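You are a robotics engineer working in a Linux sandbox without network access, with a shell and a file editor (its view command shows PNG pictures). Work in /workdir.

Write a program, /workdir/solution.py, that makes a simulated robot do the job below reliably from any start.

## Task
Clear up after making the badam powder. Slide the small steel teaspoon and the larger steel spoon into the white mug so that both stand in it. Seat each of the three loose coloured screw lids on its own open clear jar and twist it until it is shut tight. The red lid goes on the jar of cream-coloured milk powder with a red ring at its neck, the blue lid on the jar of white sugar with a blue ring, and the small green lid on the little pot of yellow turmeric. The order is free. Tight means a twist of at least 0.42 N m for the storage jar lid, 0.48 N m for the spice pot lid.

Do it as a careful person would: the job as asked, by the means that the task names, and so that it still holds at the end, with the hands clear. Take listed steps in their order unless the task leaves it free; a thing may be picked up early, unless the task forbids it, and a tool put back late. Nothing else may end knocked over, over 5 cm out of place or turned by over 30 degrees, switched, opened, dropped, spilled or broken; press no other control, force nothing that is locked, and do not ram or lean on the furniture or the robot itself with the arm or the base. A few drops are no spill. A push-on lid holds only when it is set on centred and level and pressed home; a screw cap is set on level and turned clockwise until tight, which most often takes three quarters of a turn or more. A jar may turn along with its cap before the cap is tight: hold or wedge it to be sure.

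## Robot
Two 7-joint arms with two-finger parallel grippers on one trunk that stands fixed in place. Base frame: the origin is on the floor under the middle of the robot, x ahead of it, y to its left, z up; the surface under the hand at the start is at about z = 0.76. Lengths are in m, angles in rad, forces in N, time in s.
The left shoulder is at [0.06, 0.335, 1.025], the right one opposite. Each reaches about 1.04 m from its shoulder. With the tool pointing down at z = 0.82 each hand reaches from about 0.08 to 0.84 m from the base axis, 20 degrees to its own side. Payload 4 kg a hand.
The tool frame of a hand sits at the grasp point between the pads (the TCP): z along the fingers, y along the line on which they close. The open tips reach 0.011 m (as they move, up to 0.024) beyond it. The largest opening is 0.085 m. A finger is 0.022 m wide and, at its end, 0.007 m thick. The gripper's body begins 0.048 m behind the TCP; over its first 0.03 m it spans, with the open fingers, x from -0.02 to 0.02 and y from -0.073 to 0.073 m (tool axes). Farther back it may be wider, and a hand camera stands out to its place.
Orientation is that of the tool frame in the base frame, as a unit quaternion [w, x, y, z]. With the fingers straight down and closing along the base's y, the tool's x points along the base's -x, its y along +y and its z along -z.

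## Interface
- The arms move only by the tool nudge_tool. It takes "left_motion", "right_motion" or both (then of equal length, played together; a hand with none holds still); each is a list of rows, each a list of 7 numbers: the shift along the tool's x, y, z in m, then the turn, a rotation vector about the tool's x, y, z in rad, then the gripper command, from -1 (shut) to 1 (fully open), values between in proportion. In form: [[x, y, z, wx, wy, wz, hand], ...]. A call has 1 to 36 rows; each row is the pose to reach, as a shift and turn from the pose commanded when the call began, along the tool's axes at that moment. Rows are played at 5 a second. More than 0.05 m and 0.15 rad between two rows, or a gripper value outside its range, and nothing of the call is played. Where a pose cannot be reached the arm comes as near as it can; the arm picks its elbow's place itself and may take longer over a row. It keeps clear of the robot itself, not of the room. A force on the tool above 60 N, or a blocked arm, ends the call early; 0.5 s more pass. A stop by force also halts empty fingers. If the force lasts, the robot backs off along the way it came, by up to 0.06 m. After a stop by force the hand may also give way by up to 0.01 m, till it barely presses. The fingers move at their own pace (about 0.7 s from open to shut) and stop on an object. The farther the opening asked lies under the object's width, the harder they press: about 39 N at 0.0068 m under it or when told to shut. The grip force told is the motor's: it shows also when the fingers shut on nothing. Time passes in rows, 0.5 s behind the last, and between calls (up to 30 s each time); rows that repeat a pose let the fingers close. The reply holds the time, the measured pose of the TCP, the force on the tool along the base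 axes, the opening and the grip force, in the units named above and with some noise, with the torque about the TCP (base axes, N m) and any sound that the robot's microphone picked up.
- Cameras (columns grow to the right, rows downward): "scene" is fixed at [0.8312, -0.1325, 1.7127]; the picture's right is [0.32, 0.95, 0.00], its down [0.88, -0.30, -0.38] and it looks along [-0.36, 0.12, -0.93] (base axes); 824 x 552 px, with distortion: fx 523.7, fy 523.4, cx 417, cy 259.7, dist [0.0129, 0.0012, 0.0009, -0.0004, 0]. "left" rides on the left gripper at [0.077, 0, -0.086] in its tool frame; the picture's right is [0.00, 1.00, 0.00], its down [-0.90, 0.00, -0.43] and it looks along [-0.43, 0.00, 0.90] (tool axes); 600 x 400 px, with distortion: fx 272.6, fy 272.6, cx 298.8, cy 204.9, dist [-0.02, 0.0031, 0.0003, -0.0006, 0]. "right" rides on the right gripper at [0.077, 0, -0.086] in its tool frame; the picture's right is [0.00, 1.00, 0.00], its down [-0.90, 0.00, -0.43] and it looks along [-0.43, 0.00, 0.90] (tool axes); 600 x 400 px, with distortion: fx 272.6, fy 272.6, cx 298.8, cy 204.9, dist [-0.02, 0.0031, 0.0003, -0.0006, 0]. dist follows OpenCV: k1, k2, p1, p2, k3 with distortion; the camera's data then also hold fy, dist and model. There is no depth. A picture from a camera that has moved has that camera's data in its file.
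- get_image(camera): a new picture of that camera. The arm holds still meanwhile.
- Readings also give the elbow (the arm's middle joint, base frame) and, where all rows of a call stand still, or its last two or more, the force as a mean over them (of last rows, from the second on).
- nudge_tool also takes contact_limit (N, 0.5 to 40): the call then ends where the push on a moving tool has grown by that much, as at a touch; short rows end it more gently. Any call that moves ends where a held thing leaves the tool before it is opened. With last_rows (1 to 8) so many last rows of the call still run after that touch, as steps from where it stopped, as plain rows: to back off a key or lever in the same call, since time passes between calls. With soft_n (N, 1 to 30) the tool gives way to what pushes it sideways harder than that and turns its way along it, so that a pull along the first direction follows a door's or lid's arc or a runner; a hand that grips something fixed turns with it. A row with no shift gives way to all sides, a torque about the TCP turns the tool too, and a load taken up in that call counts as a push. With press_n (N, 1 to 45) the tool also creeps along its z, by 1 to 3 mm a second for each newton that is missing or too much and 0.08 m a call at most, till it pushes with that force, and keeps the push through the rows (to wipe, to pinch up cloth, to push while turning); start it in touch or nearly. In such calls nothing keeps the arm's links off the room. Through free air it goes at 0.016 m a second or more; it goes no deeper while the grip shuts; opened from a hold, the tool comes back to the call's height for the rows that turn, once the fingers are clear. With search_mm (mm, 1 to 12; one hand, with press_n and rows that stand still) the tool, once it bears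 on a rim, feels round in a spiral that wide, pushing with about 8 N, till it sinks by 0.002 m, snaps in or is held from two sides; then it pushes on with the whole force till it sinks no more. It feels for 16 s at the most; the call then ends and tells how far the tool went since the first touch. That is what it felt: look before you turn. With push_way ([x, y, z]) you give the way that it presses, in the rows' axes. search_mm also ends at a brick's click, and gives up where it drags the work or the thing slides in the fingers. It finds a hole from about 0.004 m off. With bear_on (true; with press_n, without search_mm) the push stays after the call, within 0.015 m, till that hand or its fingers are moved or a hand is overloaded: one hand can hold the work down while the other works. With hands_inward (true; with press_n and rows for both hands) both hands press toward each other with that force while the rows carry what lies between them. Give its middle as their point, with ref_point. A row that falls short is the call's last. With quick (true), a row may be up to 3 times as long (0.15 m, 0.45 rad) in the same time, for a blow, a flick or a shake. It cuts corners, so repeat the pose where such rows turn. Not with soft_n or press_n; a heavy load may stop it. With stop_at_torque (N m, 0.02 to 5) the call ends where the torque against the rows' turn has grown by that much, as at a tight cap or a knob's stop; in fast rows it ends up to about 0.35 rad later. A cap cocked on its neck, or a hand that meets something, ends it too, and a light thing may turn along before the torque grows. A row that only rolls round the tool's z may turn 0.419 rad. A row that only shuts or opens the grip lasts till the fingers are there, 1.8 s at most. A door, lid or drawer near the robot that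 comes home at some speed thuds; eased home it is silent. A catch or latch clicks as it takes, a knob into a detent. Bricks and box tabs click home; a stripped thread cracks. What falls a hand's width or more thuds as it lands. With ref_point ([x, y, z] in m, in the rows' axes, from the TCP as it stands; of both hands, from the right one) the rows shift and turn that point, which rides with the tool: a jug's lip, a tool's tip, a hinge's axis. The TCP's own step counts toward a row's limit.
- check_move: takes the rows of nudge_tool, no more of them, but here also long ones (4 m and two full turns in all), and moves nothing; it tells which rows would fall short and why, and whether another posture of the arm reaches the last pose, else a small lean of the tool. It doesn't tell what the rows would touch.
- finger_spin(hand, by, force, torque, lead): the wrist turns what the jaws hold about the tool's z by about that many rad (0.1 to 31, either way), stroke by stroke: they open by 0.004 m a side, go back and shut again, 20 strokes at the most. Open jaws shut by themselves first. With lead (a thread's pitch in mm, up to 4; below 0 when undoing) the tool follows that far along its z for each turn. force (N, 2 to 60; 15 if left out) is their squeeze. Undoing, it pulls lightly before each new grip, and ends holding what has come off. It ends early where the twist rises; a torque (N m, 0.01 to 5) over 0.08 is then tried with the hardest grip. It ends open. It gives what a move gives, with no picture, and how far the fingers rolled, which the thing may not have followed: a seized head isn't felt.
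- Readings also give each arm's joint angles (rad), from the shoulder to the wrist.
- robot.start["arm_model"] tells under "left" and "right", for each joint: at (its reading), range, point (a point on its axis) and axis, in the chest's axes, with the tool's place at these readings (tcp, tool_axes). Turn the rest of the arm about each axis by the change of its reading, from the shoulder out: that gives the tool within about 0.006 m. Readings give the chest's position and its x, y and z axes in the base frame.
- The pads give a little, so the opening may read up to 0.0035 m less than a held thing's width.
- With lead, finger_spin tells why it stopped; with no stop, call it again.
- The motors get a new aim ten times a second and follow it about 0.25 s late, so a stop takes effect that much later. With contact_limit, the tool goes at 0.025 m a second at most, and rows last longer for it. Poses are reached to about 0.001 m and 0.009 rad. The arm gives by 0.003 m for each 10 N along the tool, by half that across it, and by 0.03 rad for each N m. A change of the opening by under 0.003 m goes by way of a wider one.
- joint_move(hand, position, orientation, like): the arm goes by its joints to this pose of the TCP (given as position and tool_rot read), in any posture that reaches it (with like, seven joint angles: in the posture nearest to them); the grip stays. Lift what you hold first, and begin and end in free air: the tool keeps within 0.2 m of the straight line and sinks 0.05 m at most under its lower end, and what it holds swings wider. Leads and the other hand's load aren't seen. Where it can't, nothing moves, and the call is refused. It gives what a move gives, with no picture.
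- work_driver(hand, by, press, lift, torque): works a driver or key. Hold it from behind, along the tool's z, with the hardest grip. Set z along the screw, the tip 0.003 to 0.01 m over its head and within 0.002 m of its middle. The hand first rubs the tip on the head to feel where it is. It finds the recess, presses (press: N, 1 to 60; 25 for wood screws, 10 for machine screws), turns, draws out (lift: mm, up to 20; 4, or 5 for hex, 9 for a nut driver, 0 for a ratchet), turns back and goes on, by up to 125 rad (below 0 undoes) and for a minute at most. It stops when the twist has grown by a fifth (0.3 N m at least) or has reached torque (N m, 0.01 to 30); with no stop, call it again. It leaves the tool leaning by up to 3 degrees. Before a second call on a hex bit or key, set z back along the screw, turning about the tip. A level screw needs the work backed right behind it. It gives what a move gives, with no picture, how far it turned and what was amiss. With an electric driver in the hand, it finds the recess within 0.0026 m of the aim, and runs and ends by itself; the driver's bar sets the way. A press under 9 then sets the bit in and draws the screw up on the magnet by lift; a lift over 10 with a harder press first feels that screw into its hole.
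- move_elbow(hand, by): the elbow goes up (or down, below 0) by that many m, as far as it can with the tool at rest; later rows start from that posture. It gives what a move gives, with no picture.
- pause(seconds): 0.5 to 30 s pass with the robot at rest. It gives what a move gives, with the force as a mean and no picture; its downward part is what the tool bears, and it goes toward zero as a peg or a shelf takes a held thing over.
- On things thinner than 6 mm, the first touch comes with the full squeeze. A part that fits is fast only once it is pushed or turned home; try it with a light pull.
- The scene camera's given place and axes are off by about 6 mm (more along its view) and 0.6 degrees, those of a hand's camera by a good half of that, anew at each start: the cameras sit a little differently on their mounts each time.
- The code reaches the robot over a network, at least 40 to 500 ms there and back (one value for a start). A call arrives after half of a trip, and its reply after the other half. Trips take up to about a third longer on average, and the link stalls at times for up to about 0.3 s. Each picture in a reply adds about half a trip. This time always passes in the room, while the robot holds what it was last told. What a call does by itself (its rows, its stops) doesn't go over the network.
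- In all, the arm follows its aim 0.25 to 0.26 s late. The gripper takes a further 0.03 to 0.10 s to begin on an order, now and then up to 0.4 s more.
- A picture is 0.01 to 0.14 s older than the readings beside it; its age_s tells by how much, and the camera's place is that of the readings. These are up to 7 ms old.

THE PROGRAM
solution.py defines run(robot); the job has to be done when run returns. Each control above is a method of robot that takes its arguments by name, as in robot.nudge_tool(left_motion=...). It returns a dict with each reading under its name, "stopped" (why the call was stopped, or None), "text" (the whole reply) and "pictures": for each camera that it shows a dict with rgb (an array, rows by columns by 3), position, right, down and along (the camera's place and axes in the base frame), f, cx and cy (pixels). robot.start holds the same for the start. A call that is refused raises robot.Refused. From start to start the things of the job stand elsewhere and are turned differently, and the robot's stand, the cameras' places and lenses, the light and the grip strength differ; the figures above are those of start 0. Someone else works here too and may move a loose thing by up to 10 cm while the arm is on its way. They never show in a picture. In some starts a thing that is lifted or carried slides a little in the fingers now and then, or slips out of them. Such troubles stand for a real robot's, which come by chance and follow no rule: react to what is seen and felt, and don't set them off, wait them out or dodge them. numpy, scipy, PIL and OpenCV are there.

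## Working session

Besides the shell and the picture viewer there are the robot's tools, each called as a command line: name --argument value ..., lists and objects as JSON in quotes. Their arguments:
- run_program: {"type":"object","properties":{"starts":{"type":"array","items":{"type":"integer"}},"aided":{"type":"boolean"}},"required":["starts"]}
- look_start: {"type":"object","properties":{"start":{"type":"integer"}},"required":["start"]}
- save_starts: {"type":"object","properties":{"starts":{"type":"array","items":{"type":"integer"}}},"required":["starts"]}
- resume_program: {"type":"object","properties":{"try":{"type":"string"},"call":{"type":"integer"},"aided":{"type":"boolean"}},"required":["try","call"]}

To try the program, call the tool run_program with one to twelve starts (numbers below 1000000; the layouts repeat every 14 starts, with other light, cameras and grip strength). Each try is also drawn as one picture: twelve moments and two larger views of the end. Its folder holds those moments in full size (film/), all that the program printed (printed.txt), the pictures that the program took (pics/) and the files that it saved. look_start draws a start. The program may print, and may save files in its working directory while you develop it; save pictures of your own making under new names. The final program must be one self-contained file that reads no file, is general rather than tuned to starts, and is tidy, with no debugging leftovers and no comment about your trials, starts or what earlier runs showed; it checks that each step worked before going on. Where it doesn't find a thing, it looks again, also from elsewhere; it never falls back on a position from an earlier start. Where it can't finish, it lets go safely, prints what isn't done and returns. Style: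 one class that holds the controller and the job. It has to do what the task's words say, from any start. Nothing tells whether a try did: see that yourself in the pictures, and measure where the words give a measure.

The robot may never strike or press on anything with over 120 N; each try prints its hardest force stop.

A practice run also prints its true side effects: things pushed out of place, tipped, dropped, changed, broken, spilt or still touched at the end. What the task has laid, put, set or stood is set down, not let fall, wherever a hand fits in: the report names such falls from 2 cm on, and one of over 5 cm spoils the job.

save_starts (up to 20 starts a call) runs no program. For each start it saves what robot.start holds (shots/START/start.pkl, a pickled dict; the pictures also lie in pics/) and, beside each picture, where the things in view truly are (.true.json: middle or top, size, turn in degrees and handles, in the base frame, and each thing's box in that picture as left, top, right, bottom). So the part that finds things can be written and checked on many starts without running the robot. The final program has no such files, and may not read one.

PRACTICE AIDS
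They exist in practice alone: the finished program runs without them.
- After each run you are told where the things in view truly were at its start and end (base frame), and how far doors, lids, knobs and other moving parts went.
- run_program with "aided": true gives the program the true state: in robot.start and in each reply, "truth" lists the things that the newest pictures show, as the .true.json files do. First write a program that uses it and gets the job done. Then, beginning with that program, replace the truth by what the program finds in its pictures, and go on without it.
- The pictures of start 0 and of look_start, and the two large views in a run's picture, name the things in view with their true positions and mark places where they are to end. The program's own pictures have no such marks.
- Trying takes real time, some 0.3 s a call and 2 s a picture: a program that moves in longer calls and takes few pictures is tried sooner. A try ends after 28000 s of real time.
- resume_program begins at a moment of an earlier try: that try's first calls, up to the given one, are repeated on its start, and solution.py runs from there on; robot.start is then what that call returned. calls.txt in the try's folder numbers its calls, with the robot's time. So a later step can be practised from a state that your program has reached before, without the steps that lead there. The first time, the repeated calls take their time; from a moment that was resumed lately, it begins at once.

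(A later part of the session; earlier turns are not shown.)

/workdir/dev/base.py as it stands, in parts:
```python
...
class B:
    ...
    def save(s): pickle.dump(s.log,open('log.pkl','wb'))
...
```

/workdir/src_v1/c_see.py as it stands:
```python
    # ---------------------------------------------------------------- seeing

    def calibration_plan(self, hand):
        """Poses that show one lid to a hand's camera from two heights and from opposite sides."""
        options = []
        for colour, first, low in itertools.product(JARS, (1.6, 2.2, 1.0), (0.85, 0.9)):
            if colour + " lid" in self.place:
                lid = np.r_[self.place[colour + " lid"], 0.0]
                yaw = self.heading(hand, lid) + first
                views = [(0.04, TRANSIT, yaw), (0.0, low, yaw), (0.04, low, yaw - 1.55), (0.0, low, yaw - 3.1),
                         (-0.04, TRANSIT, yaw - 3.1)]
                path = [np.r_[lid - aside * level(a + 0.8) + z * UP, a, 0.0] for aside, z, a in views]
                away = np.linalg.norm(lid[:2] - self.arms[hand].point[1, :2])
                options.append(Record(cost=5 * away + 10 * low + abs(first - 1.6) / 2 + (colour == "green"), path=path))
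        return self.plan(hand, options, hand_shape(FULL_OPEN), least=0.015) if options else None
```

```bash
cd /workdir; sed -n 310,450p src/d_job.py
```

```text
        self.move(hand, shifted(self.pose(hand), UP * 0.028), step=0.015)
        now = self.pose(hand, plan.yaw - plan.sweep / 2)[3]
        self.move(hand, *self.turning(colour, plan, np.linspace(0, now - yaw, 7)), turn=0.145, rest=2)
        self.find(hand, name)
        self.grip_lid(hand, name, yaw, plan.pitch)

    def turn_stroke(self, colour, plan):
        """Turn a lid through one stroke, wedging its jar anew on the way. Returns True where the lid binds."""
        parts = int(np.ceil(plan.sweep)) if JARS[colour].wedged else 1
        for _ in range(parts):
            self.centre_jar(colour, plan)
            arc = self.turning(colour, plan, np.arange(plan.sweep / parts, 0.01, -0.1)[::-1])
            if self.move(plan.hand, *arc, stop_at_torque=0.17, **self.pressing(plan.hand, 5)):
                return True
        return False

    def screw_lid(self, colour, plan):
        """Turn the seated lid clockwise, stroke by stroke, until it binds and can be made tight."""
        for _ in range(int(3 * np.pi / plan.sweep) + 1):
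            if self.turn_stroke(colour, plan) and self.tighten_lid(colour, plan):
                return
            self.regrip_lid(colour, plan, plan.yaw)
        raise RuntimeError(f"the {colour} lid turns without binding")

    def tighten_lid(self, colour, plan):
        """Turn on in small steps until the measured twist is safely above what counts as tight.

        For this the fingers close along the line of the other hand, where they bear a push best.
        Returns False if the lid turns out to run freely still.
        """
        hand, tight = plan.hand, JARS[colour].tight
        middle = plan.yaw - plan.sweep / 2
        across = middle + wrap(2 * (plan.hold.path[-1][3] - middle) + np.pi) / 2
        self.regrip_lid(colour, plan, np.clip(across + 0.2, plan.yaw - plan.sweep + 0.6, plan.yaw))
        twists, turned = [0.0], 0.0
        while turned < (0.9 if max(twists) > 0.2 else 0.45):
            self.wedge(colour, plan, 11)
            more = np.clip((tight + 0.14 - twists[-1]) / 2.4, 0.035, 0.12)
            self.move(hand, *self.turning(colour, plan, [more]), turn=0.045, rest=2)
            twists.append(self.twist(colour, plan))
            turned += more
            if twists[-1] > tight + 0.14 or np.mean(twists[-3:]) > tight + 0.07:
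                print(f"The {colour} lid is tight: it bore a twist of {max(twists):.2f} N m.")
                return True
        if max(twists) > 0.3:
            raise RuntimeError(f"the {colour} lid or its jar slips before it is tight")
        return False

    def release_jar(self, colour, plan):
        """Ease the forces between the hands, then take them off one after the other."""
        hand, holder = plan.hand, plan.hold.hand
        self.wedge(colour, plan, 0)
        self.set_grip(holder, JARS[colour].opening)
        self.move(holder, plan.hold.path[3], step=0.005)
        self.set_grip(hand, JARS[colour].opening)
        self.park(holder)
        self.move(hand, shifted(self.pose(hand), UP * 0.04), step=0.015, rest=2)

    def close_jar(self, colour):
        """Take a lid where it lies, on the table or on its jar, seat it if need be, and screw it tight."""
        on_jar = colour in self.capped
        name = colour + (" jar" if on_jar else " lid")
        plan = self.reach_for(name, self.plan_lid, hover=0.045)
        if not on_jar and self.upside_down(plan.hand, name):
            self.turn_over(colour)
            return
        self.grip_lid(plan.hand, name, plan.path[1][3], plan.pitch)
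        plan = self.seat_lid(colour, plan)
        self.hold_jar(colour, plan)
        try:
            self.screw_lid(colour, plan)
            self.done.add(colour)
        finally:
            self.release_jar(colour, plan)

    def plan_shift(self, name, goal):
        """How a hand takes a shut jar by its lid and brings it straight to a goal."""
        colour = name.split()[0]
        jar, seat = JARS[colour], self.seat_point(colour)
        for pitch in (0.0, 0.2, 0.4):
            on_tool, options = self.lid_on_tool(jar, pitch), []
            for yaw in np.arange(-5, 6) * np.pi / 6:
                start, end = (pose_for(point, yaw, pitch, on_tool) for point in (seat, np.r_[goal, seat[2]]))
                options.append(Record(cost=0.2 * abs(yaw),
                                      path=[at_height(start, TRANSIT), start, end, shifted(end, UP * 0.05)]))
            body = [(*(on_tool - UP * depth @ attitude(0.0, pitch)), jar.radius) for depth in (0.03, jar.rim - 0.04)]
            plan = cheapest(self.plan(hand, options, hand_shape(jar.opening, body), [name]) for hand in OTHER)
            if plan:
                return plan
        return None

    def shift_jar(self, colour, goal):
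        """Move a shut jar, just clear of the table and without turning it."""
        name = colour + " jar"
        plan = self.reach_for(name, lambda name: self.plan_shift(name, goal), hover=0.045)
        self.grip_lid(plan.hand, name, *plan.path[1][3:])
        start = self.pose(plan.hand)
        end = shifted(start, np.r_[goal - self.place[name], 0.0])
        self.move(plan.hand, shifted(start, UP * 0.006), shifted(end, UP * 0.006), step=0.01, rest=2)
        self.move(plan.hand, shifted(end, -UP * 0.002), contact_limit=6)
        self.place[name] = goal
        self.release(plan.hand)
        self.move(plan.hand, shifted(end, UP * 0.04), step=0.015, rest=2)

    # ---------------------------------------------------------------- spoons

    def spoon_grip(self, name, hold):
        """The pose that pinches a spoon's handle on the table.

        A hold says how far along from the handle's end, with how much lean, and how far askew:
        at 0 the camera is on the side of the handle's end, at half a turn on the side of the bowl.
        """
        x, y, yaw = self.place[name]
        point = np.array([x, y, TABLE]) + (hold.along - SPOONS[name].length / 2) * level(yaw)
        return pinch_pose(point, yaw + np.pi + hold.askew, hold.lean, hold.opening)

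    @staticmethod
    def spoon_on_tool(name, hold):
        """Balls in tool axes that cover a held spoon, from its tip over its middle to its handle's end."""
        spoon, way = SPOONS[name], np.sign(np.cos(hold.askew))
        line = np.array([[way * (hold.along - spoon.length * share), 0, 0.011] for share in (1, 0.8, 0.5, 0.25, 0)])
        line = (line - pinch_pose(np.zeros(3), 0.0, hold.lean, SPOON_OPENING)[:3]) @ attitude(0.0, hold.lean)
        return np.c_[line, [0.008, spoon.width / 2, 0.01, 0.008, 0.008]]

    def plan_pinch(self, hand, name, alongs, width, leans, askews):
        """The best hold on a part of a spoon for which a hand has room; alongs come in the order of preference."""
        options = []
        for (rank, along), lean, askew in itertools.product(enumerate(alongs), leans, askews):
            hold = Record(cost=0.4 * rank + 3 * abs(np.sin(askew)), along=along, lean=lean, askew=askew,
                          width=width, opening=width + 0.023 + 0.019 * abs(np.tan(askew)))
            grip = self.spoon_grip(name, hold)
            hold.path = [at_height(grip, TRANSIT + 0.02), grip]
            options.append(hold)
        return self.plan(hand, options, hand_shape(max(hold.opening for hold in options)), [name])

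    def standing_path(self, name, tip, yaw, pitch):
        """Poses that show the mug to the camera and bring a spoon's tip over its mouth and to its floor."""
        middle, side = np.r_[self.place["mug"], TABLE], SPOONS[name].side * level(yaw + np.pi / 2)
        points = [middle + side / 2 + UP * CARRY, middle + side / 2 + UP * (MUG.rim + 0.015),
                  middle + side - 0.014 * level(yaw) + UP * MUG.floor]
        view = at_height(np.r_[middle - 0.16 * level(yaw), yaw, 0.8], pose_for(points[0], yaw, 0.8, tip)[2] + 0.01)
```

```bash
cd /workdir; cat src/c_see.py
```

```text
    # ---------------------------------------------------------------- seeing

    def look(self, camera):
        picture = self.robot.get_image(camera=camera)["pictures"][camera]
        view = Record(rgb=np.float32(picture["rgb"] / self.cast[camera]), position=np.array(picture["position"]),
                      axes=np.array([picture[axis] for axis in ("right", "down", "along")]).T,
                      f=picture["f"], fy=picture.get("fy", picture["f"]), cx=picture["cx"], cy=picture["cy"],
                      dist=picture.get("dist", np.zeros(5)))
        return remounted(view, self.mount[camera])

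    def circle(self, name):
        """The circle by which a round thing is known: a lid's top, an open jar's ring, the mug's rim."""
        if name == "mug":
            return Record(kind="rim", colour="white", radius=MUG.radius - 0.001, height=MUG.rim)
        colour, part = name.split()
        jar = JARS[colour]
        if part == "ring" or (part == "jar" and colour not in self.capped):
            return Record(kind="ring", colour=colour, radius=jar.ring_radius, height=jar.ring)
        return Record(kind="disc", colour=colour, radius=jar.lid_radius,
                      height=LID_HEIGHT if part == "lid" else jar.rim + 0.005)

    def spot_spoon(self, view, name, middle, reach, least):
        """Where a view shows a spoon lying, or None. What may be the other spoon is passed over.

        If middle has a yaw, it is where the spoon is known to lie, and just there a faint match will do.
        """
        length, rival = SPOONS[name].length, next(other for other in SPOONS if other != name)
        fine, faint = np.linspace(-0.1, 0.1, 13), None
        taken = [self.place[rival]] if rival in self.place and rival not in self.unseen else []
        if len(middle) == 3:
            score, place = match_spoon(view, length, middle, 0.008, 0.001, middle[2] + fine)
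            if score > 0.27:
                faint, least = place, max(least, score + 0.06)
        else:
            taken += self.empty[name]
        for _ in range(2):
            score, place = match_spoon(view, length, middle, reach, 0.002, np.arange(120) * np.pi / 60, taken)
            if score < least:
                break
            near = place[2] + fine
            if rival in self.done or match_spoon(view, SPOONS[rival].length, place, 0.035, 0.002, near)[0] < score:
                return match_spoon(view, length, place, 0.005, 0.001, near)[1]
            taken.append(place)
        return faint

    def spot(self, view, name, middle, reach, whole=False):
        """Where a view shows a thing within reach of a point, or None; with whole, it must be all in sight."""
        if name in SPOONS:
            return self.spot_spoon(view, name, middle, reach, 0.4 if whole else 0.38)
        circle = self.circle(name)
        for score, place in match_circle(view, circle, middle, reach):
            if score < (0.3 if circle.kind == "ring" else 0.45) + 0.15 * whole:
                break
            fit, share = fit_circle(view, circle, lying(circle), np.r_[place, circle.radius], (0.004, 0.002))
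            expected = not whole and not self.differ(fit[:2], middle)
            if share > 0.4 and abs(fit[2] / circle.radius - 1) < 0.12:
                if name != "mug" or expected or white_and_hollow(mouth(view, fit[:2])):
                    return fit[:2]
        return None

    def find(self, hand, name):
        """Measure a thing's place with a hand's camera, if need be from a little higher."""
        place, here = self.spot(self.look(hand), name, self.place[name], NEARBY), self.pose(hand)
        if place is None:
            self.move(hand, shifted(here, UP * 0.04), step=0.02, rest=3)
            place = self.spot(self.look(hand), name, self.place[name], NEARBY)
            self.move(hand, here, step=0.02)
        if place is None:
            self.unseen.add(name)
            self.empty.get(name, []).append(self.place[name])
            raise RuntimeError(f"the {name} is not to be seen where it was")
        self.unseen.discard(name)
        self.place[name] = place

    def mug_mouth(self):
        """Where the scene camera shows the mug and how bright each bit of its mouth, or None."""
        view = self.look("scene")
        place = self.spot(view, "mug", self.place["mug"], NEARBY, whole=True)
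        return None if place is None else Record(place=place, shade=mouth(view, place).mean(2))

    def upside_down(self, hand, name):
        """Whether a hand's camera shows a lid as a bright rim round a shaded hollow."""
        circle = self.circle(name)
        radii = circle.radius - np.array([0.0008, 0.0016, 0.0024, 0.0055, 0.007])
        points = np.r_[self.place[name], TABLE + circle.height] + radii[:, None, None] * AROUND
        bright = colours_at(self.look(hand), points).max(2)
        return np.nanmedian(bright[:3].max(0) / (bright[3:].mean(0) + 1)) > 1.2

    def find_held_lid(self, hand, colour, pitch):
        """The middle of a held lid's top in tool axes, and the tool's pitch that holds the lid level."""
        position, axes = self.measured(hand)
        circle = self.circle(colour + " lid")

        def shape_of(guess):
            return position + axes @ guess[:3], axes @ attitude(0.0, guess[3]).T, circle.radius

        fit, share = fit_circle(self.look(hand), circle, shape_of,
                                np.r_[self.lid_on_tool(JARS[colour], pitch), pitch], (0.014, 0.006, 0.002))
        if share < 0.6 or abs(fit[3] - pitch) > 0.3:
            raise RuntimeError(f"the {colour} lid does not lie well in the fingers")
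        return fit[:3], fit[3]

    def things(self):
        """The names of the things that should be standing or lying on the table."""
        return ([colour + " jar" for colour in JARS] + [colour + " lid" for colour in JARS if colour not in self.capped]
                + ["mug"] + [name for name in SPOONS if name not in self.done])

    def missing(self):
        return [name for name in self.things() if name not in self.place or name in self.unseen]

    def take_in(self, view, names, middle, reach):
        """Bring the places of things up to date from one view; small differences leave finer measurements alone."""
        for name in names:
            place = None if name in self.missing() else self.spot(view, name, self.place[name], NEARBY, whole=True)
            if place is None:
                place = self.spot(view, name, middle, reach, whole=True)
            if place is not None:
                self.unseen.discard(name)
                if name.endswith("lid"):
                    self.bare.setdefault(name, place)
                if name not in self.place or self.differ(place, self.place[name]):
                    self.place[name] = place

    @staticmethod
    def differ(place, other):
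        change = place - other
        return np.linalg.norm(change[:2]) > MOVED or np.any(np.abs(wrap(change[2:])) > 0.15)

    def review(self, view):
        """Check in a view which jars bear their lids, and that no spoon lies beside the mug."""
        for colour in JARS:
            jar = self.place.get(colour + " jar")
            if jar is None:
                continue
            if self.spot(view, colour + " ring", jar, 0.03, whole=True) is not None:
                self.capped.discard(colour)
                self.done.discard(colour)
            elif self.spot(view, colour + " top", jar, 0.03, whole=True) is not None:
                self.capped.add(colour)
                self.place.pop(colour + " lid", None)
        for name in self.done & set(SPOONS):
            if self.spot(view, name, self.place["mug"], 0.2, whole=True) is not None:
                self.done.remove(name)

    def survey(self):
        """With the arms parked, find all things: in the scene picture, and what that misses from the hands."""
        view = self.look("scene")
        self.review(view)
        self.take_in(view, self.things(), WORKSPACE.middle, WORKSPACE.reach)
        for hand in OTHER:
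            side = np.sign(self.arms[hand].point[1, 1])
            for ahead, aside in ((0.45, 0.1), (0.45, 0.32), (0.72, 0.32), (0.72, 0.1)):
                pose = np.array([ahead, side * aside, TRANSIT + 0.07, 0.0, 0.45])
                q, able = self.posture(hand, pose[None], np.zeros(1))
                if self.missing() and able[0]:
                    self.travel(hand, q[0])
                    self.take_in(self.look(hand), self.missing(), pose[:2] + [0.06, 0.0], 0.25)
            self.park(hand)

    def calibration_plan(self, hand):
        """Poses that show one lid to a hand's camera from two heights and from opposite sides."""
        options = []
        for colour, first, low in itertools.product(JARS, (1.6, 2.2, 1.0), (0.85, 0.9)):
            if colour + " lid" in self.place:
                lid = np.r_[self.place[colour + " lid"], 0.0]
                yaw = self.heading(hand, lid) + first
                views = [(0.04, TRANSIT, yaw), (0.0, low, yaw), (0.04, low, yaw - 1.55), (0.0, low, yaw - 3.1),
                         (-0.04, TRANSIT, yaw - 3.1)]
                path = [np.r_[lid - aside * level(a + 0.8) + z * UP, a, 0.0] for aside, z, a in views]
                away = np.linalg.norm(lid[:2] - self.arms[hand].point[1, :2])
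                cost = 5 * away + 10 * low + abs(first - 1.6) / 2 + (colour == "green")
                options.append(Record(cost=cost, path=path, name=colour + " lid"))
        return self.plan(hand, options, hand_shape(FULL_OPEN), least=0.015) if options else None

    def calibrate_hand(self, hand):
        """Learn how a hand's camera really sits."""
        plan = self.calibration_plan(hand)
        if not plan:
            raise RuntimeError(f"there is no lid to show to the {hand} camera")
        self.mount[hand] = np.zeros(6)
        self.travel(hand, plan.q[0])
        views, places = [], []
        for pose in plan.path:
            self.move(hand, pose, rest=4)
            views.append(self.look(hand))
            places.append(self.spot(views[-1], plan.name, self.place[plan.name], NEARBY))
        self.park(hand)
        if any(place is None for place in places) or np.ptp(places, axis=0).max() > 0.025:
            raise RuntimeError(f"the {plan.name} did not keep still for the {hand} camera")
        mount, place, spread = fit_mount(views, self.circle(plan.name), places)
        if spread > 0.0012:
            raise RuntimeError(f"the pictures of the {hand} camera do not agree")
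        self.mount[hand], self.place[plan.name] = mount, place
        self.calibrated[hand] = plan.name

    def calibrate(self):
        """Calibrate the hands' cameras, then the scene camera by the lids that they have measured."""
        for hand in OTHER:
            if hand not in self.calibrated:
                self.calibrate_hand(hand)
        names = set(self.calibrated.values()) & set(self.place)
        self.mount["scene"] = np.zeros(6)
        view = self.look("scene")
        pairs = [(self.spot(view, name, self.place[name], 0.04), self.place[name]) for name in names]
        points = [[np.r_[place, TABLE + LID_HEIGHT] for place in pair] for pair in pairs if pair[0] is not None]
        if points:
            self.mount["scene"] = fit_offset(view, *np.swapaxes(points, 0, 1))
            view = remounted(view, self.mount["scene"])
            for name in set(self.place) - names:
                place = self.spot(view, name, self.place[name], 0.04)
                self.place[name] = self.place[name] if place is None else place
```

```bash
cd /workdir; cat runs/044_start30002/printed.txt; echo ------; cat runs/044_start329011/printed.txt; python3 dev/ends.py 044; cat dev/calls.py; ls runs/044_start30002
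```

```text
The red lid is tight: it bore a twist of 0.59 N m.
The blue lid is tight: it bore a twist of 0.58 N m.
Setback: the left hand stopped short: stopped in row 1 (left hand): the held thing left the tool; the commanded pose is now the measured one.
Setback: the left hand stopped short: stopped in row 8 (left hand): the held thing left the tool; the commanded pose is now the measured one.
Setback: the fingers missed the teaspoon.
The green lid is tight: it bore a twist of 0.71 N m.
Setback: the fingers missed the teaspoon.
Setback: the fingers missed the teaspoon.
Setback: the fingers missed the teaspoon.
Setback: the fingers missed the teaspoon.
Setback: the fingers missed the teaspoon.
Setback: the fingers missed the teaspoon.
Setback: the fingers missed the teaspoon.
Not done: the teaspoon is not in the mug.
------
The red lid is tight: it bore a twist of 0.59 N m.
The blue lid is tight: it bore a twist of 0.61 N m.
Setback: the right arm stopped on its way: stopped (right hand): the held thing left the tool; the commanded pose is now the measured one.
Setback: the fingers missed the teaspoon.
Setback: the right arm stopped on its way: stopped (right hand): the held thing left the tool; the commanded pose is now the measured one.
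The green lid is tight: it bore a twist of 0.64 N m.
Setback: the right hand stopped short: stopped in row 7 (right hand): the held thing left the tool; the commanded pose is now the measured one.
While clearing the hands: nudge_tool was refused: row 1 steps farther than a row can; nothing moved.
Setback: the right arm stopped on its way: stopped (right hand): the held thing left the tool; the commanded pose is now the measured one.
Setback: the teaspoon is not to be seen where it was.
Setback: the teaspoon is not to be seen where it was.
Setback: the right hand stopped short: stopped in row 6 (right hand): the force on the tool passed its limit at 67 N (the readings are from after the stop); the commanded pose is now the measured one.
Setback: the teaspoon is not to be seen where it was.
Setback: the teaspoon is not to be seen where it was.
Not done: the teaspoon is not in the mug.
"""usage: calls.py RUN_DIR first last : the calls of a try with their durations and pictures"""
import glob, sys
d = '/workdir/runs/' + sys.argv[1]
P = sorted(f.split('/')[-1][:-4] for f in glob.glob(d + '/pics/*.png'))[3:]
k = 0; out = []; last = 0
for l in map(str.split, open(d + '/calls.txt')):
    t = float(l[1]); s = f"{l[0]}{l[3][0]}({t-last:.1f})"; last = t
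    if l[3] == 'get_image': s = f'{l[0]}={P[k]}@{t:.0f}'; k += 1
    if int(sys.argv[2]) <= int(l[0]) <= int(sys.argv[3]): out.append(s)
print(' '.join(out))
calls.txt
film
film.png
pics
printed.txt
solution.py
```

View /tmp/ends.png

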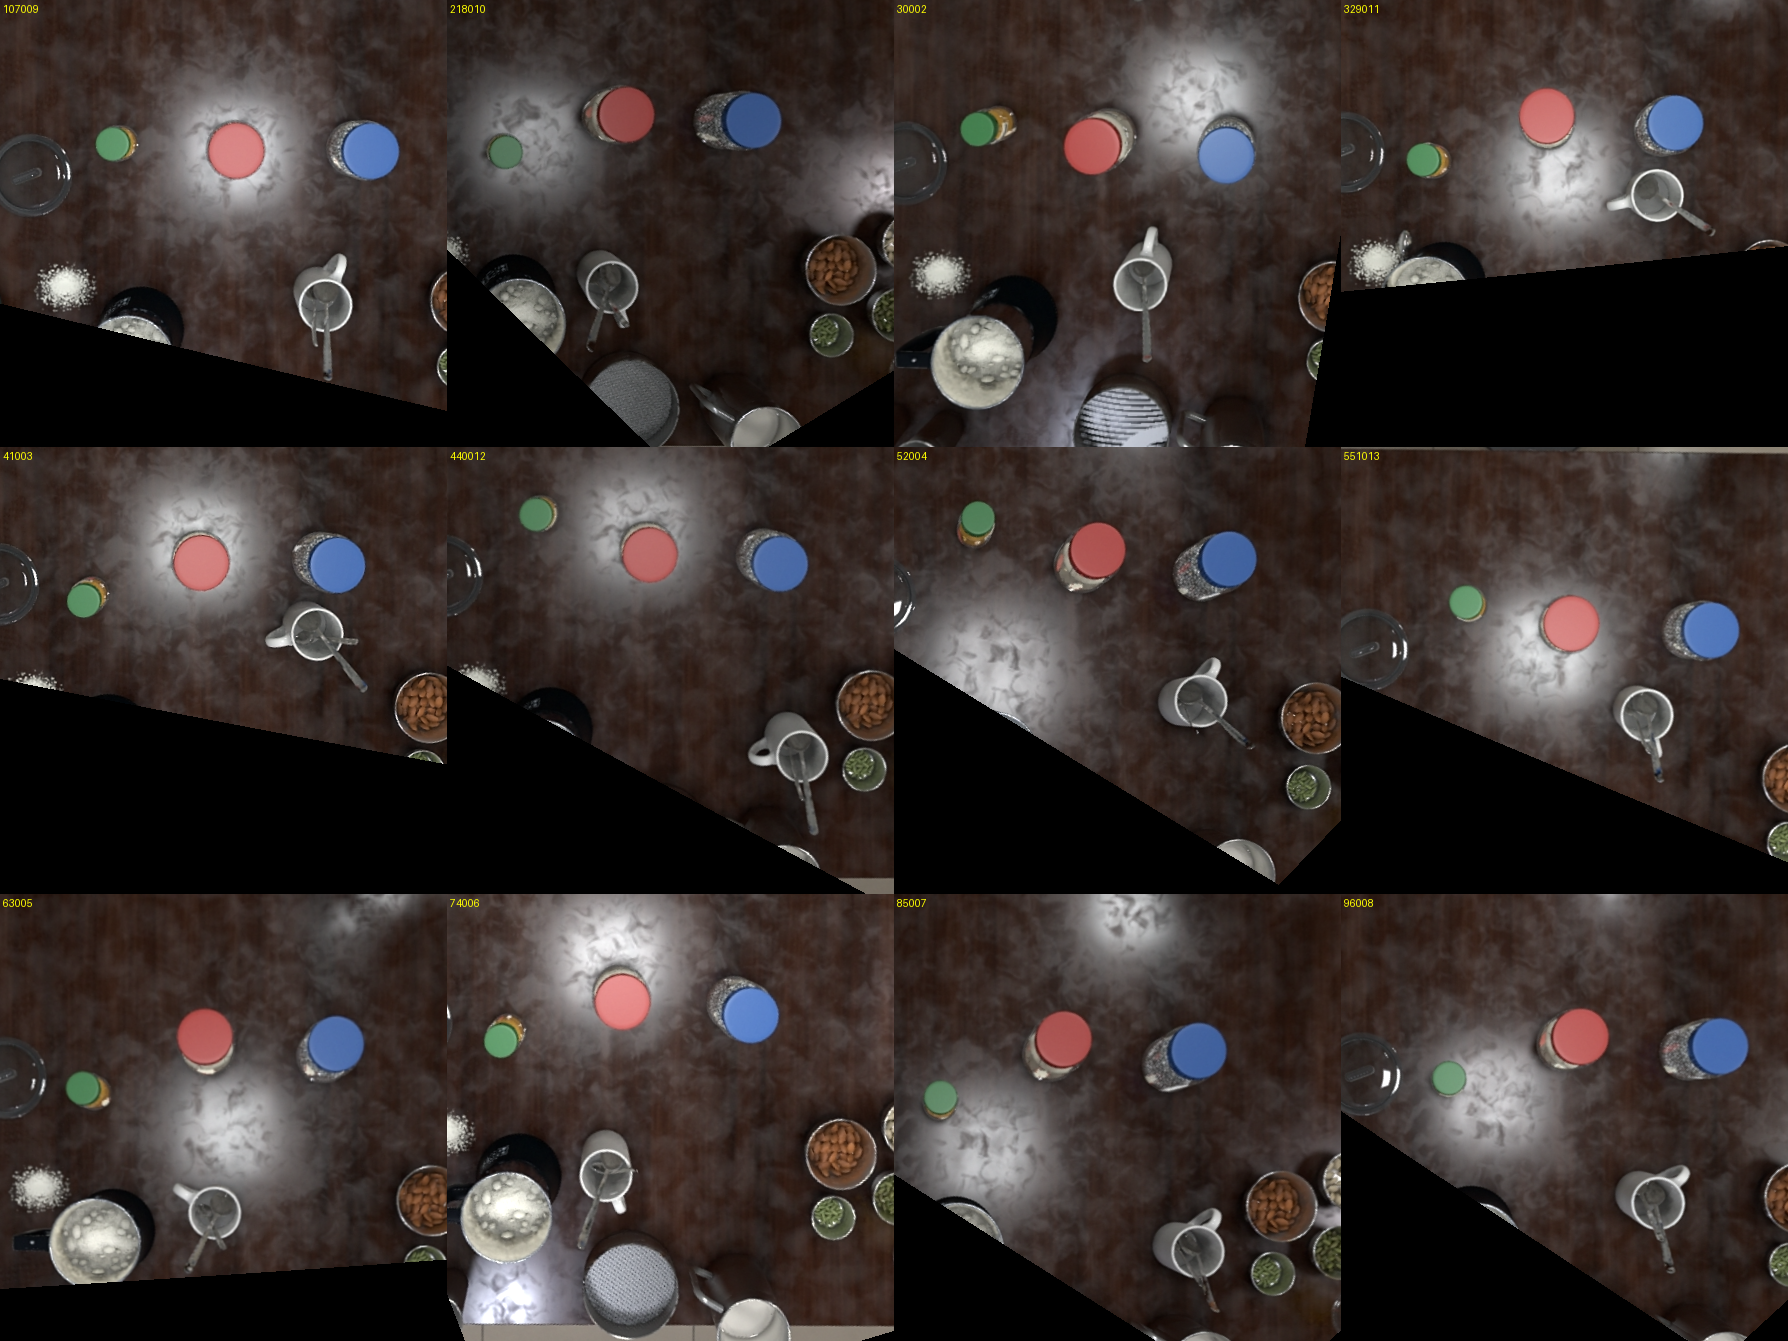

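View /workdir/runs/044_start30002/film.png

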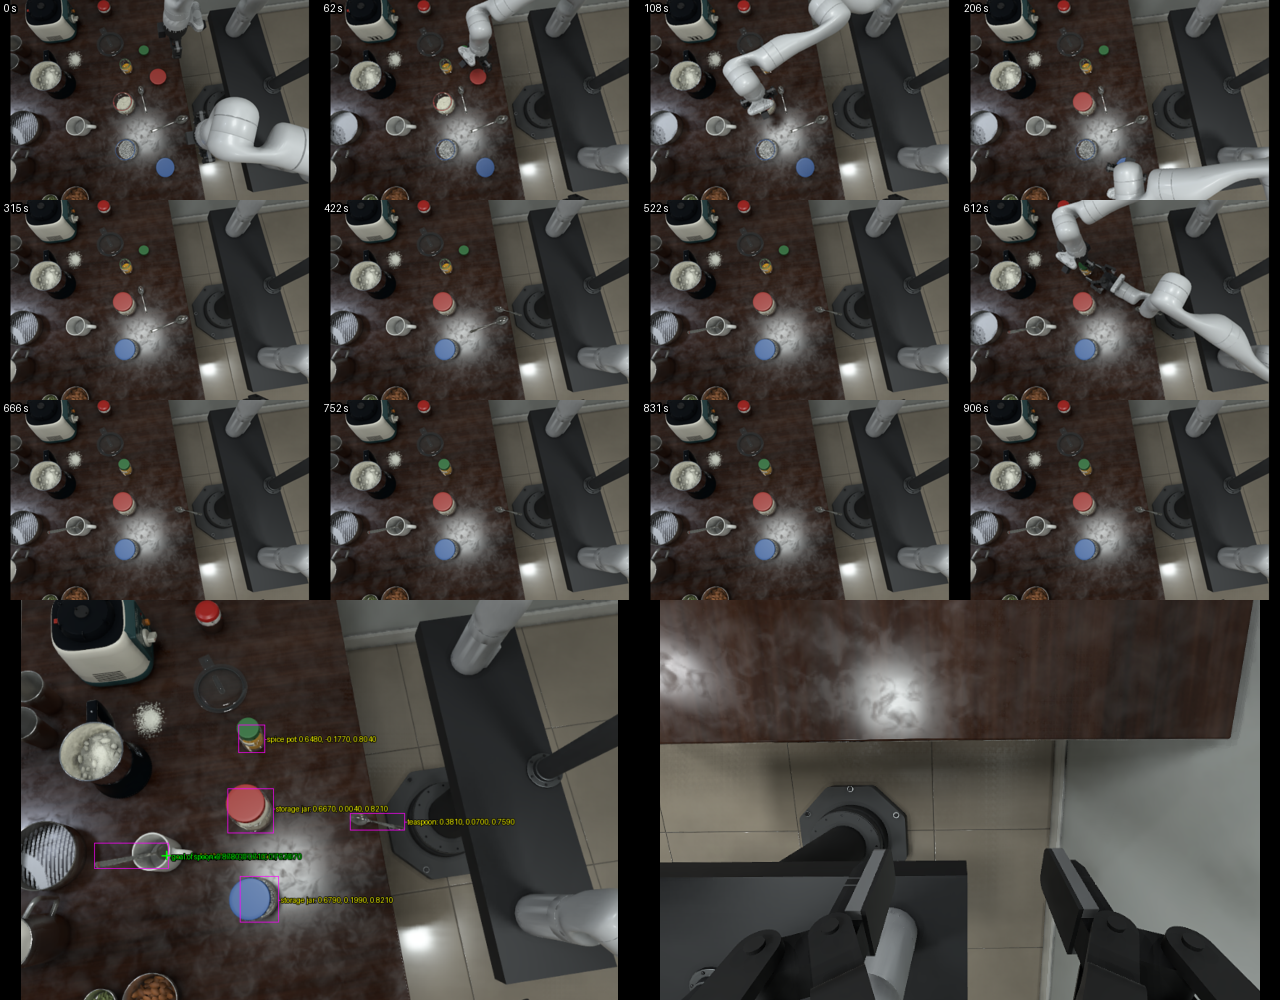

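```bash
cd /workdir; python3 dev/calls.py 044_start30002 150 420; echo; python3 dev/calls.py 044_start329011 150 440; head -5 runs/044_start30002/calls.txt
```

```text
150n(1.6) 151n(1.1) 152n(2.9) 153j(4.8) 154n(1.7) 155n(1.3) 156n(1.1) 157j(4.3) 158=190_scene@315 159=191_scene@317 160j(11.1) 161n(1.3) 162=194_left@330 163n(2.1) 164=196_left@332 165n(1.9) 166n(1.9) 167n(1.8) 168n(0.9) 169n(1.1) 170n(1.0) 171n(1.1) 172n(5.7) 173n(1.2) 174n(2.5) 175j(2.2) 176n(0.9) 177n(1.2) 178j(9.3) 179=213_scene@365 180=214_scene@370 181j(6.8) 182n(1.3) 183=217_left@378 184n(2.3) 185=219_left@380 186n(1.9) 187n(1.9) 188n(1.8) 189n(1.3) 190n(0.9) 191n(1.1) 192n(1.0) 193n(1.4) 194n(1.3) 195n(2.7) 196n(0.9) 197j(6.3) 198=233_scene@403 199j(9.7) 200=235_left@413 201j(4.5) 202=237_left@418 203j(4.5) 204=239_scene@422 205j(5.9) 206n(1.3) 207=242_right@430 208n(2.2) 209=244_right@432 210n(2.1) 211n(1.9) 212n(1.9) 213n(1.1) 214n(1.0) 215n(1.4) 216n(1.3) 217n(1.4) 218n(1.3) 219n(1.1) 220n(1.3) 221n(1.9) 222j(5.1) 223=259_scene@455 224=260_scene@459 225j(5.3) 226n(1.3) 227=263_left@466 228n(2.6) 229=265_left@469 230n(2.5) 231n(1.9) 232n(1.8) 233n(1.4) 234n(1.0) 235n(1.1) 236n(1.3) 237n(0.9) 238n(1.3) 239n(2.4) 240n(0.9) 241n(0.9) 242n(9.8) 243n(1.3) 244n(2.0) 245j(4.0) 246=283_left@504 247n(2.8) 248n(5.4) 249n(1.1) 250n(1.2) 251n(1.1) 252n(1.3) 253j(5.5) 254=292_scene@522 255=293_scene@522 256j(6.1) 257n(1.4) 258=296_right@530 259n(1.8) 260=298_right@532 261=299_right@532 262n(1.6) 263n(1.4) 264n(1.8) 265n(2.1) 266n(2.0) 267=305_right@542 268=306_right@542 269n(2.0) 270n(4.9) 271n(1.2) 272n(1.7) 273=312_right@552 274j(5.4) 275n(2.4) 276n(1.5) 277n(2.1) 278n(1.8) 279n(6.0) 280n(2.2) 281n(1.1) 282n(6.1) 283=323_right@580 284n(1.5) 285n(1.2) 286n(1.5) 287n(1.8) 288n(4.2) 289n(1.3) 290n(1.1) 291n(3.7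) 292=332_right@597 293n(1.4) 294n(1.5) 295n(1.7) 296n(1.7) 297n(1.4) 298n(1.3) 299n(1.3) 300n(1.0) 301n(2.3) 302n(1.0) 303n(3.2) 304j(5.1) 305n(1.6) 306n(1.3) 307n(1.1) 308j(3.8) 309=350_scene@628 310=351_scene@630 311j(7.2) 312n(1.3) 313=354_left@639 314n(2.1) 315=356_left@641 316n(1.9) 317n(2.0) 318n(1.3) 319n(1.8) 320n(1.0) 321n(1.1) 322n(1.6) 323n(1.0) 324n(1.1) 325n(1.2) 326n(1.3) 327n(1.3) 328n(2.0) 329j(6.6) 330=372_scene@666 331=373_scene@671 332j(7.2) 333n(1.3) 334=376_left@680 335n(2.2) 336=378_left@682 337n(2.2) 338n(1.9) 339n(1.2) 340n(1.8) 341n(1.2) 342n(1.1) 343n(1.0) 344n(1.4) 345n(1.4) 346n(1.2) 347n(1.1) 348n(1.3) 349n(2.0) 350j(6.6) 351=394_scene@708 352=395_scene@712 353j(7.2) 354n(1.2) 355=398_left@720 356n(2.6) 357=400_left@723 358n(2.0) 359n(1.9) 360n(1.7) 361n(1.1) 362n(1.1) 363n(1.1) 364n(1.3) 365n(1.3) 366n(1.3) 367n(1.1) 368n(1.3) 369n(2.0) 370j(6.5) 371=414_scene@747 372=415_scene@752 373j(7.2) 374n(1.2) 375=418_left@760 376n(2.1) 377=420_left@762 378n(2.3) 379n(1.9) 380n(1.3) 381n(1.8) 382n(1.0) 383n(1.1) 384n(1.1) 385n(1.1) 386n(1.0) 387n(1.3) 388n(1.3) 389n(1.3) 390n(1.9) 391j(6.5) 392=435_scene@788 393=436_scene@792 394j(7.2) 395n(1.2) 396=439_left@800 397n(2.3) 398=441_left@803 399n(2.2) 400n(1.8) 401n(1.8) 402n(1.1) 403n(1.1) 404n(1.0) 405n(1.1) 406n(1.0) 407n(1.2) 408n(1.1) 409n(1.3) 410n(2.0) 411j(6.6) 412=455_scene@826 413=456_scene@831 414j(7.2) 415n(1.3) 416=459_left@840 417n(2.3) 418=461_left@842 419n(2.2) 420n(1.9)

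150n(1.3) 151n(3.0) 152j(5.2) 153n(1.8) 154n(1.4) 155n(1.2) 156j(3.6) 157=190_scene@334 158=191_scene@337 159j(7.6) 160n(1.4) 161=194_right@346 162n(2.5) 163=196_right@349 164n(2.2) 165n(2.1) 166n(1.9) 167n(1.0) 168n(1.2) 169n(1.2) 170n(1.2) 171n(1.0) 172n(1.4) 173n(2.5) 174j(3.5) 175n(1.5) 176j(4.7) 177=212_scene@374 178=213_scene@375 179=214_scene@381 180j(4.9) 181n(1.5) 182=217_left@387 183n(2.4) 184=219_left@390 185n(2.4) 186n(2.0) 187n(2.0) 188n(1.2) 189n(1.8) 190n(1.2) 191n(1.4) 192n(1.3) 193n(1.4) 194n(1.4) 195n(1.6) 196n(1.8) 197j(4.4) 198=234_scene@414 199=235_scene@419 200j(7.0) 201n(1.4) 202=238_right@428 203n(2.3) 204=240_right@430 205n(2.1) 206n(2.0) 207n(2.0) 208n(1.5) 209n(1.2) 210n(1.2) 211n(1.2) 212n(1.0) 213n(1.4) 214n(2.4) 215j(6.1) 216n(1.0) 217j(3.5) 218=255_scene@457 219=256_scene@458 220=257_scene@463 221j(6.4) 222n(1.4) 223=260_right@471 224n(2.5) 225=262_right@474 226n(2.4) 227n(2.0) 228n(2.0) 229n(1.5) 230n(1.7) 231n(1.2) 232n(1.2) 233n(1.0) 234n(1.4) 235n(2.5) 236j(5.5) 237=275_right@496 238n(3.1) 239n(5.7) 240n(1.5) 241n(1.4) 242n(1.3) 243n(1.2) 244j(5.2) 245=284_scene@516 246=285_scene@517 247j(6.9) 248n(1.6) 249=288_right@526 250n(2.0) 251=290_right@528 252=291_right@528 253n(1.7) 254n(1.6) 255n(2.0) 256n(2.2) 257n(2.6) 258=297_right@539 259=298_right@539 260n(2.0) 261n(5.0) 262n(1.4) 263n(1.8) 264=304_right@550 265j(7.4) 266n(2.6) 267n(1.6) 268n(2.2) 269n(1.7) 270n(6.2) 271n(2.0) 272n(1.2) 273n(6.2) 274=315_right@581 275n(1.6) 276n(1.4) 277n(1.6) 278n(2.0) 279n(4.3) 280n(1.5) 281n(1.2) 282n(3.8) 283=324_right@599 284n(1.7) 285n(1.6) 286n(1.7) 287n(1.8) 288n(1.6) 289n(1.4) 290n(1.2) 291n(2.4) 292n(1.2) 293n(3.2) 294j(6.3) 295n(1.8) 296n(1.5) 297n(1.2) 298j(4.5) 299=341_scene@632 300=342_scene@634 301j(9.4) 302n(1.2) 303=345_left@645 304n(1.7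) 305=347_left@647 306n(1.8) 307n(1.6) 308n(2.2) 309n(5.6) 310n(1.1) 311n(1.6) 312n(1.8) 313n(1.5) 314n(1.2) 315j(5.4) 316j(10.0) 317n(1.4) 318=361_right@683 319n(2.2) 320=363_right@685 321n(2.1) 322n(2.0) 323n(1.4) 324n(2.0) 325n(1.0) 326n(1.0) 327n(1.7) 328n(1.2) 329n(1.0) 330n(1.4) 331n(2.1) 332n(1.6) 333n(1.2) 334n(1.2) 335j(9.6) 336=380_scene@716 337=381_scene@721 338j(10.2) 339n(1.9) 340=384_right@733 341n(2.3) 342=386_right@736 343n(2.3) 344n(2.0) 345n(1.9) 346n(1.5) 347n(1.8) 348n(1.7) 349n(1.5) 350n(1.6) 351n(1.4) 352n(2.5) 353j(6.4) 354j(1.6) 355j(5.0) 356=403_scene@767 357n(1.8) 358=405_scene@769 359j(9.8) 360=407_left@780 361j(4.7) 362=409_left@784 363j(4.7) 364=411_scene@790 365j(7.3) 366n(1.4) 367=414_right@798 368n(2.9) 369=416_right@802 370n(2.2) 371n(1.4) 372n(1.2) 373j(6.5) 374=421_scene@813 375j(9.9) 376=423_left@824 377j(4.8) 378=425_left@829 379j(4.5) 380=427_left@833 381j(3.4) 382=429_left@837 383j(5.7) 384=431_scene@843 385j(4.3) 386n(1.4) 387=434_right@849 388n(2.8) 389=436_right@852 390n(2.3) 391n(1.4) 392n(1.2) 393j(3.9) 394=441_scene@861 395j(10.0) 396=443_left@872 397j(4.7) 398=445_left@877 399j(4.4) 400=447_left@881 401j(3.3) 402=449_left@885 403j(5.4) 404j(5.6) 405=452_right@896 406j(4.4) 407=454_right@901 408j(4.0) 409=456_right@905 410j(3.6) 411=459_right@909 412j(5.6) 413=461_scene@915 414j(7.9) 415n(1.4) 416=464_right@925 417n(2.2) 418=466_right@927 419n(2.2) 420n(1.8) 421n(1.4) 422n(1.6) 423j(5.6) 424=472_scene@940 425=473_scene@944 426j(7.3) 427n(1.4) 428=476_right@954 429n(2.6) 430=478_right@956 431n(2.2) 432n(1.4) 433n(1.2) 434j(5.5) 435=483_scene@967 436j(10.3) 437=485_left@978 438j(4.8) 439=487_left@983 440j(4.2)
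1 6.1 s joint_move
2 12.6 s joint_move
3 12.8 s get_image
4 31.1 s joint_move
5 32.8 s nudge_tool
```

```bash
cd /workdir; cat > /tmp/m.py <<'E'
import sys
from PIL import Image, ImageDraw
def mont(files, out, cols=3, w=600):
    ims=[]
    for f in files:
        im=Image.open(f).convert('RGB'); im=im.resize((w,int(im.height*w/im.width)))
        ImageDraw.Draw(im).text((4,4),f.split('/')[-1],fill=(255,255,0)); ims.append(im)
    h=max(i.height for i in ims); rows=(len(ims)+cols-1)//cols
    M=Image.new('RGB',(w*cols,h*rows))
    for k,i in enumerate(ims): M.paste(i,((k%cols)*w,(k//cols)*h))
    M.save(out)
d='/workdir/runs/'+sys.argv[1]+'/pics/'
mont([d+n+'.png' for n in sys.argv[3:]], sys.argv[2])
E
python3 /tmp/m.py 044_start30002 /tmp/a.png 196_left 213_scene 219_left 233_scene 244_right 356_left
python3 /tmp/m.py 044_start329011 /tmp/b.png 363_right 380_scene 386_right 403_scene 411_scene 416_right 436_right 464_right 466_right; cat dev/logged.py; cat dev/resume.py; cat dev/mkresume.py; cat dev/build.sh
```

```text
import pickle, builtins, time
np.set_printoptions(precision=4, suppress=True, linewidth=200)
_f = open('dbg.txt', 'w')
def dbg(*a):
    _f.write(' '.join(map(str, a)) + '\n'); _f.flush()
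def print(*a):
    dbg('PRINT', *a); builtins.print(*a)

class Logged(ClearUp):
    def __init__(self, robot):
        self.n = 0; self.npic = 0; self.log = []; self.true = {}; self.focus = []; self.tag = ''
        super().__init__(robot); self.take_truth(robot.start)
    def take_truth(self, r):
        T = r.get('truth') or []
        for kind, nm in (('storage jar', 'jar'), ('storage jar lid', 'lid')):
            L = sorted([t for t in T if t['name'] == kind and 'centre' in t], key=lambda t: t['centre'][1])
            for t in L:
                known = [c for c in ('red', 'blue') if f'{c} {nm}' in self.true]
                c = None
                if len(L) == 2: c = ('red', 'blue')[L.index(t)]
                elif len(known) == 2: c = min(known, key=lambda c: np.linalg.norm(np.array(self.true[f'{c} {nm}']['centre']) - t['centre']))
                else: c = 'red' if t['centre'][1] < 0.1 else 'blue'
                self.true[f'{c} {nm}'] = t
        for t in T:
            n = {'spice pot': 'green jar', 'spice pot lid': 'green lid', 'spoon': 'spoon', 'teaspoon': 'teaspoon'}.get(t['name'])
            if n and 'centre' in t: self.true[n] = t
            if t['name'] == 'mug' and 'top' in t: self.true['mug'] = dict(t, centre=t['top'], tilt=0)
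    def command(self, name, **k):
        try:
            stopped = super().command(name, **k)
        except RuntimeError as e:
            dbg('REFUSED', name, e); raise
        self.n += 1; r = self.state; self.take_truth(r)
        h = k.get('hand') or ('left' if 'left_motion' in k else 'right')
        p = np.array(r[h + '_position']); R = self.measured(h)[1]
        yaw = np.arctan2(R[0, 1], -R[1, 1]); pitch = np.arctan2(R[2, 0], -R[2, 2])
        ex = {a: b for a, b in k.items() if a in ('contact_limit', 'press_n', 'stop_at_torque')}
        line = f"[{self.n}] {r['clock']:.1f} {name[:5]} {h[0]} p={p} y={yaw:.2f} pi={pitch:.2f} F={r[h+'_wrist_force']} T={r[h+'_wrist_torque']} o={r[h+'_opening']} g={r[h+'_grasp_force']} {ex or ''}"
        o = OTHER[h]
        if o in self.way_in: line += f" oF={r[o+'_wrist_force']} oT={r[o+'_wrist_torque'][2]} oo={r[o+'_opening']}"
        if name == 'joint_move': line += f" dq={np.abs(np.array(k['like'])-self.joints(h)).max():.2f}"
        for n in self.focus:
            t = self.true.get(n)
            if t: line += f" | {n} {t['centre']} y{t['yaw']} t{t['tilt']}" + (f" in{((np.array(t['centre'])-p)@R*1000).round(0)}" if h in self.load and 'jar' not in n and n != 'mug' else '')
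        if stopped: line += ' stop' if 'asked' in stopped else ' STOP ' + stopped[:140]
        snd = [l for l in r['text'].split('\n') if 'sound' in l.lower() or 'heard' in l.lower()]
        dbg(line, *snd)
        self.log.append((self.n, name, {a: b for a, b in k.items() if 'motion' not in a}, {a: b for a, b in r.items() if a != 'pictures'}))
        return stopped
    def look(self, cam):
        class R:
            def get_image(_, camera):
                r = real.get_image(camera=camera); self.take_truth(r); return r
        real = self.robot; self.robot = R()
        try: v = super().look(cam)
        finally: self.robot = real
        self.n += 1; self.npic += 1
        dbg(f'[{self.n}] picture {cam}')
        self.log.append((self.n, 'get_image', dict(camera=cam), dict(true=dict(self.true), state={a: b for a, b in self.state.items() if a not in ('pictures', 'truth')}, place=dict(self.place), mount=self.mount[cam].copy(), capped=set(self.capped))))
        return v
    def err(self, n, p):
        t = self.true.get(n.replace('jar', 'lid') if n.split()[0] in self.capped else n) or self.true.get(n.replace('ring', 'jar').replace('top', 'lid'))
        if p is None: return 'NONE'
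        if not t: return f'{p}'
        return f"{((p[:2] - t['centre'][:2]) * 1000).round(1)}" + (f" a{np.degrees(wrap(p[2] - np.radians(t['yaw']))):.0f}" if n in SPOONS else '')
    def spot(self, view, name, middle, reach, whole=False):
        SC.clear(); p = super().spot(view, name, middle, reach, whole)
        dbg('     spot', name, reach, 'err', self.err(name, p), 'scores', np.round(SC, 2)); return p
    def find_held_lid(self, hand, colour, pitch):
        SC.clear(); on, p = super().find_held_lid(hand, colour, pitch); pos, ax = self.measured(hand); t = self.true.get(colour + ' lid')
        dbg('     held', (on * 1000).round(1), round(p, 3), np.round(SC, 2), 'top', pos + ax @ on, 'err', t and ((pos + ax @ on - t['centre'] - UP * 0.0075) * 1000).round(1)); return on, p
    def calibrate_hand(self, hand):
        super().calibrate_hand(hand); n = self.calibrated[hand]; dbg('     mount', hand, (self.mount[hand] * 1000).round(1), n, self.err(n, self.place[n]))
    def close_jar(self, c):
        self.focus = [c + ' lid', c + ' jar']; dbg('=== jar', c); super().close_jar(c); dbg('=== DONE', c)
    def stand_spoon(self, n):
        self.focus = [n, 'mug']; dbg('=== spoon', n); super().stand_spoon(n); dbg('=== DONE', n)
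    def mug_mouth(self):
        s = super().mug_mouth(); last = getattr(self, 'last_shade', None)
        dbg('     darker', s and last and np.mean(s.shade < 0.85 * last.shade)); self.last_shade = s; return s
    def lay_aside(self, n):
        dbg('--- aside', n); super().lay_aside(n); dbg('--- laid', self.err(n, self.place[n]))
    def shift_jar(self, c, goal):
        self.focus = [c + ' lid', c + ' jar', 'teaspoon']; dbg('--- shift', c, goal); super().shift_jar(c, goal); dbg('--- shifted')
    def reach_for(self, *a, **k):
        p = super().reach_for(*a, **k); dbg('     plan', {a: np.round(b, 3) for a, b in vars(p).items() if a in ('yaw', 'pitch', 'sweep', 'lean', 'askew', 'along', 'gap', 'cost')}, p.hand); return p
    def work(self):
        try: super().work()
        finally: pickle.dump(self.log, open('log.pkl', 'wb')); dbg('cpu', time.process_time())
SC = []
def _wrapf(f, i):
    def g(*a, **k):
        r = f(*a, **k); SC.append(float(r[i])); return r
    return g
_mc = match_circle
def match_circle(*a):
    r = _mc(*a); SC.append(float(r[0][0])); return r
match_spoon, fit_circle = _wrapf(match_spoon, 0), _wrapf(fit_circle, 1)

def run(robot):
    Logged(robot).work()


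class Resumed(Logged):
    """Logged controller that can start in the middle of a try; places come from the truth."""
    def __init__(self, robot, start):
        if 'arm_model' not in robot.start:
            robot.start['arm_model'] = pickle.load(open(f'/workdir/shots/{start}/start.pkl', 'rb'))['arm_model']
        super().__init__(robot)
    def sync(self):
        self.look('scene')
        for n, t in self.true.items():
            self.place[n] = np.r_[t['centre'][:2], np.radians(t['yaw'])] if n in SPOONS else np.array(t['centre'][:2])
    def both(self, tag=''):
        s = self.state
        dbg('      ', tag, *[f"{h[0]}: p={np.array(s[h+'_position'])} F={s[h+'_wrist_force']} T={s[h+'_wrist_torque']}" for h in OTHER])
"""usage: mkresume.py run call done,jobs  -> writes /tmp/rs.py with a run() that restores the controller's state"""
import sys,pickle,re,numpy as np
from PIL import Image
exec(open('/workdir/dev/offline.py').read().split("def truth_places")[0].split("\n",1)[1])
run,call=sys.argv[1],int(sys.argv[2]); done=set(sys.argv[3].split(','))-{''}
log=pickle.load(open(f'/workdir/runs/{run}/log.pkl','rb')); mount={}; bare={}; place={}
for n,name,k,r in log:
    if name=='get_image':
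        if n<=call+2: place=r['place']; capped=r['capped']
        mount[k['camera']]=r['mount'].tolist()
        for a,p in r['place'].items():
            if a.endswith('lid'): bare.setdefault(a,p.tolist())
cast={c:colour_cast(np.array(Image.open(f'/workdir/runs/{run}/pics/000_{c}.png').convert('RGB'))).tolist() for c in CAMERAS}
start=int(run.split('start')[1])%14
open('/tmp/rs.py','w').write(f'''

def run(robot):
    robot.start.setdefault('pictures', {{}})
    for cam in CAMERAS: robot.start['pictures'][cam] = dict(rgb=np.full((4, 4, 3), 100, np.uint8))
    c = Resumed(robot, {start})
    arr = lambda d: {{k: np.array(v) for k, v in d.items()}}
    c.mount, c.cast, c.bare = arr({mount}), arr({cast}), arr({bare})
    c.place = arr({ {k:v.tolist() for k,v in place.items() if k not in SPOONS} })
    c.calibrated = {{'left': 'blue lid', 'right': 'red lid'}}
    c.opening = {{h: min(0.085, c.state[h + '_opening']) for h in OTHER}}
    c.done, c.capped = set({sorted(done)}), set({sorted(capped)})
    c.work()
''')
#!/bin/bash
cd /workdir; cat src/a_head.py src/a_vision.py <(printf "\n\n") src/b_motion.py src/c_see.py src/d_job.py "$@" > solution.py; python3 -m py_compile solution.py && echo built $(wc -l < solution.py)
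```

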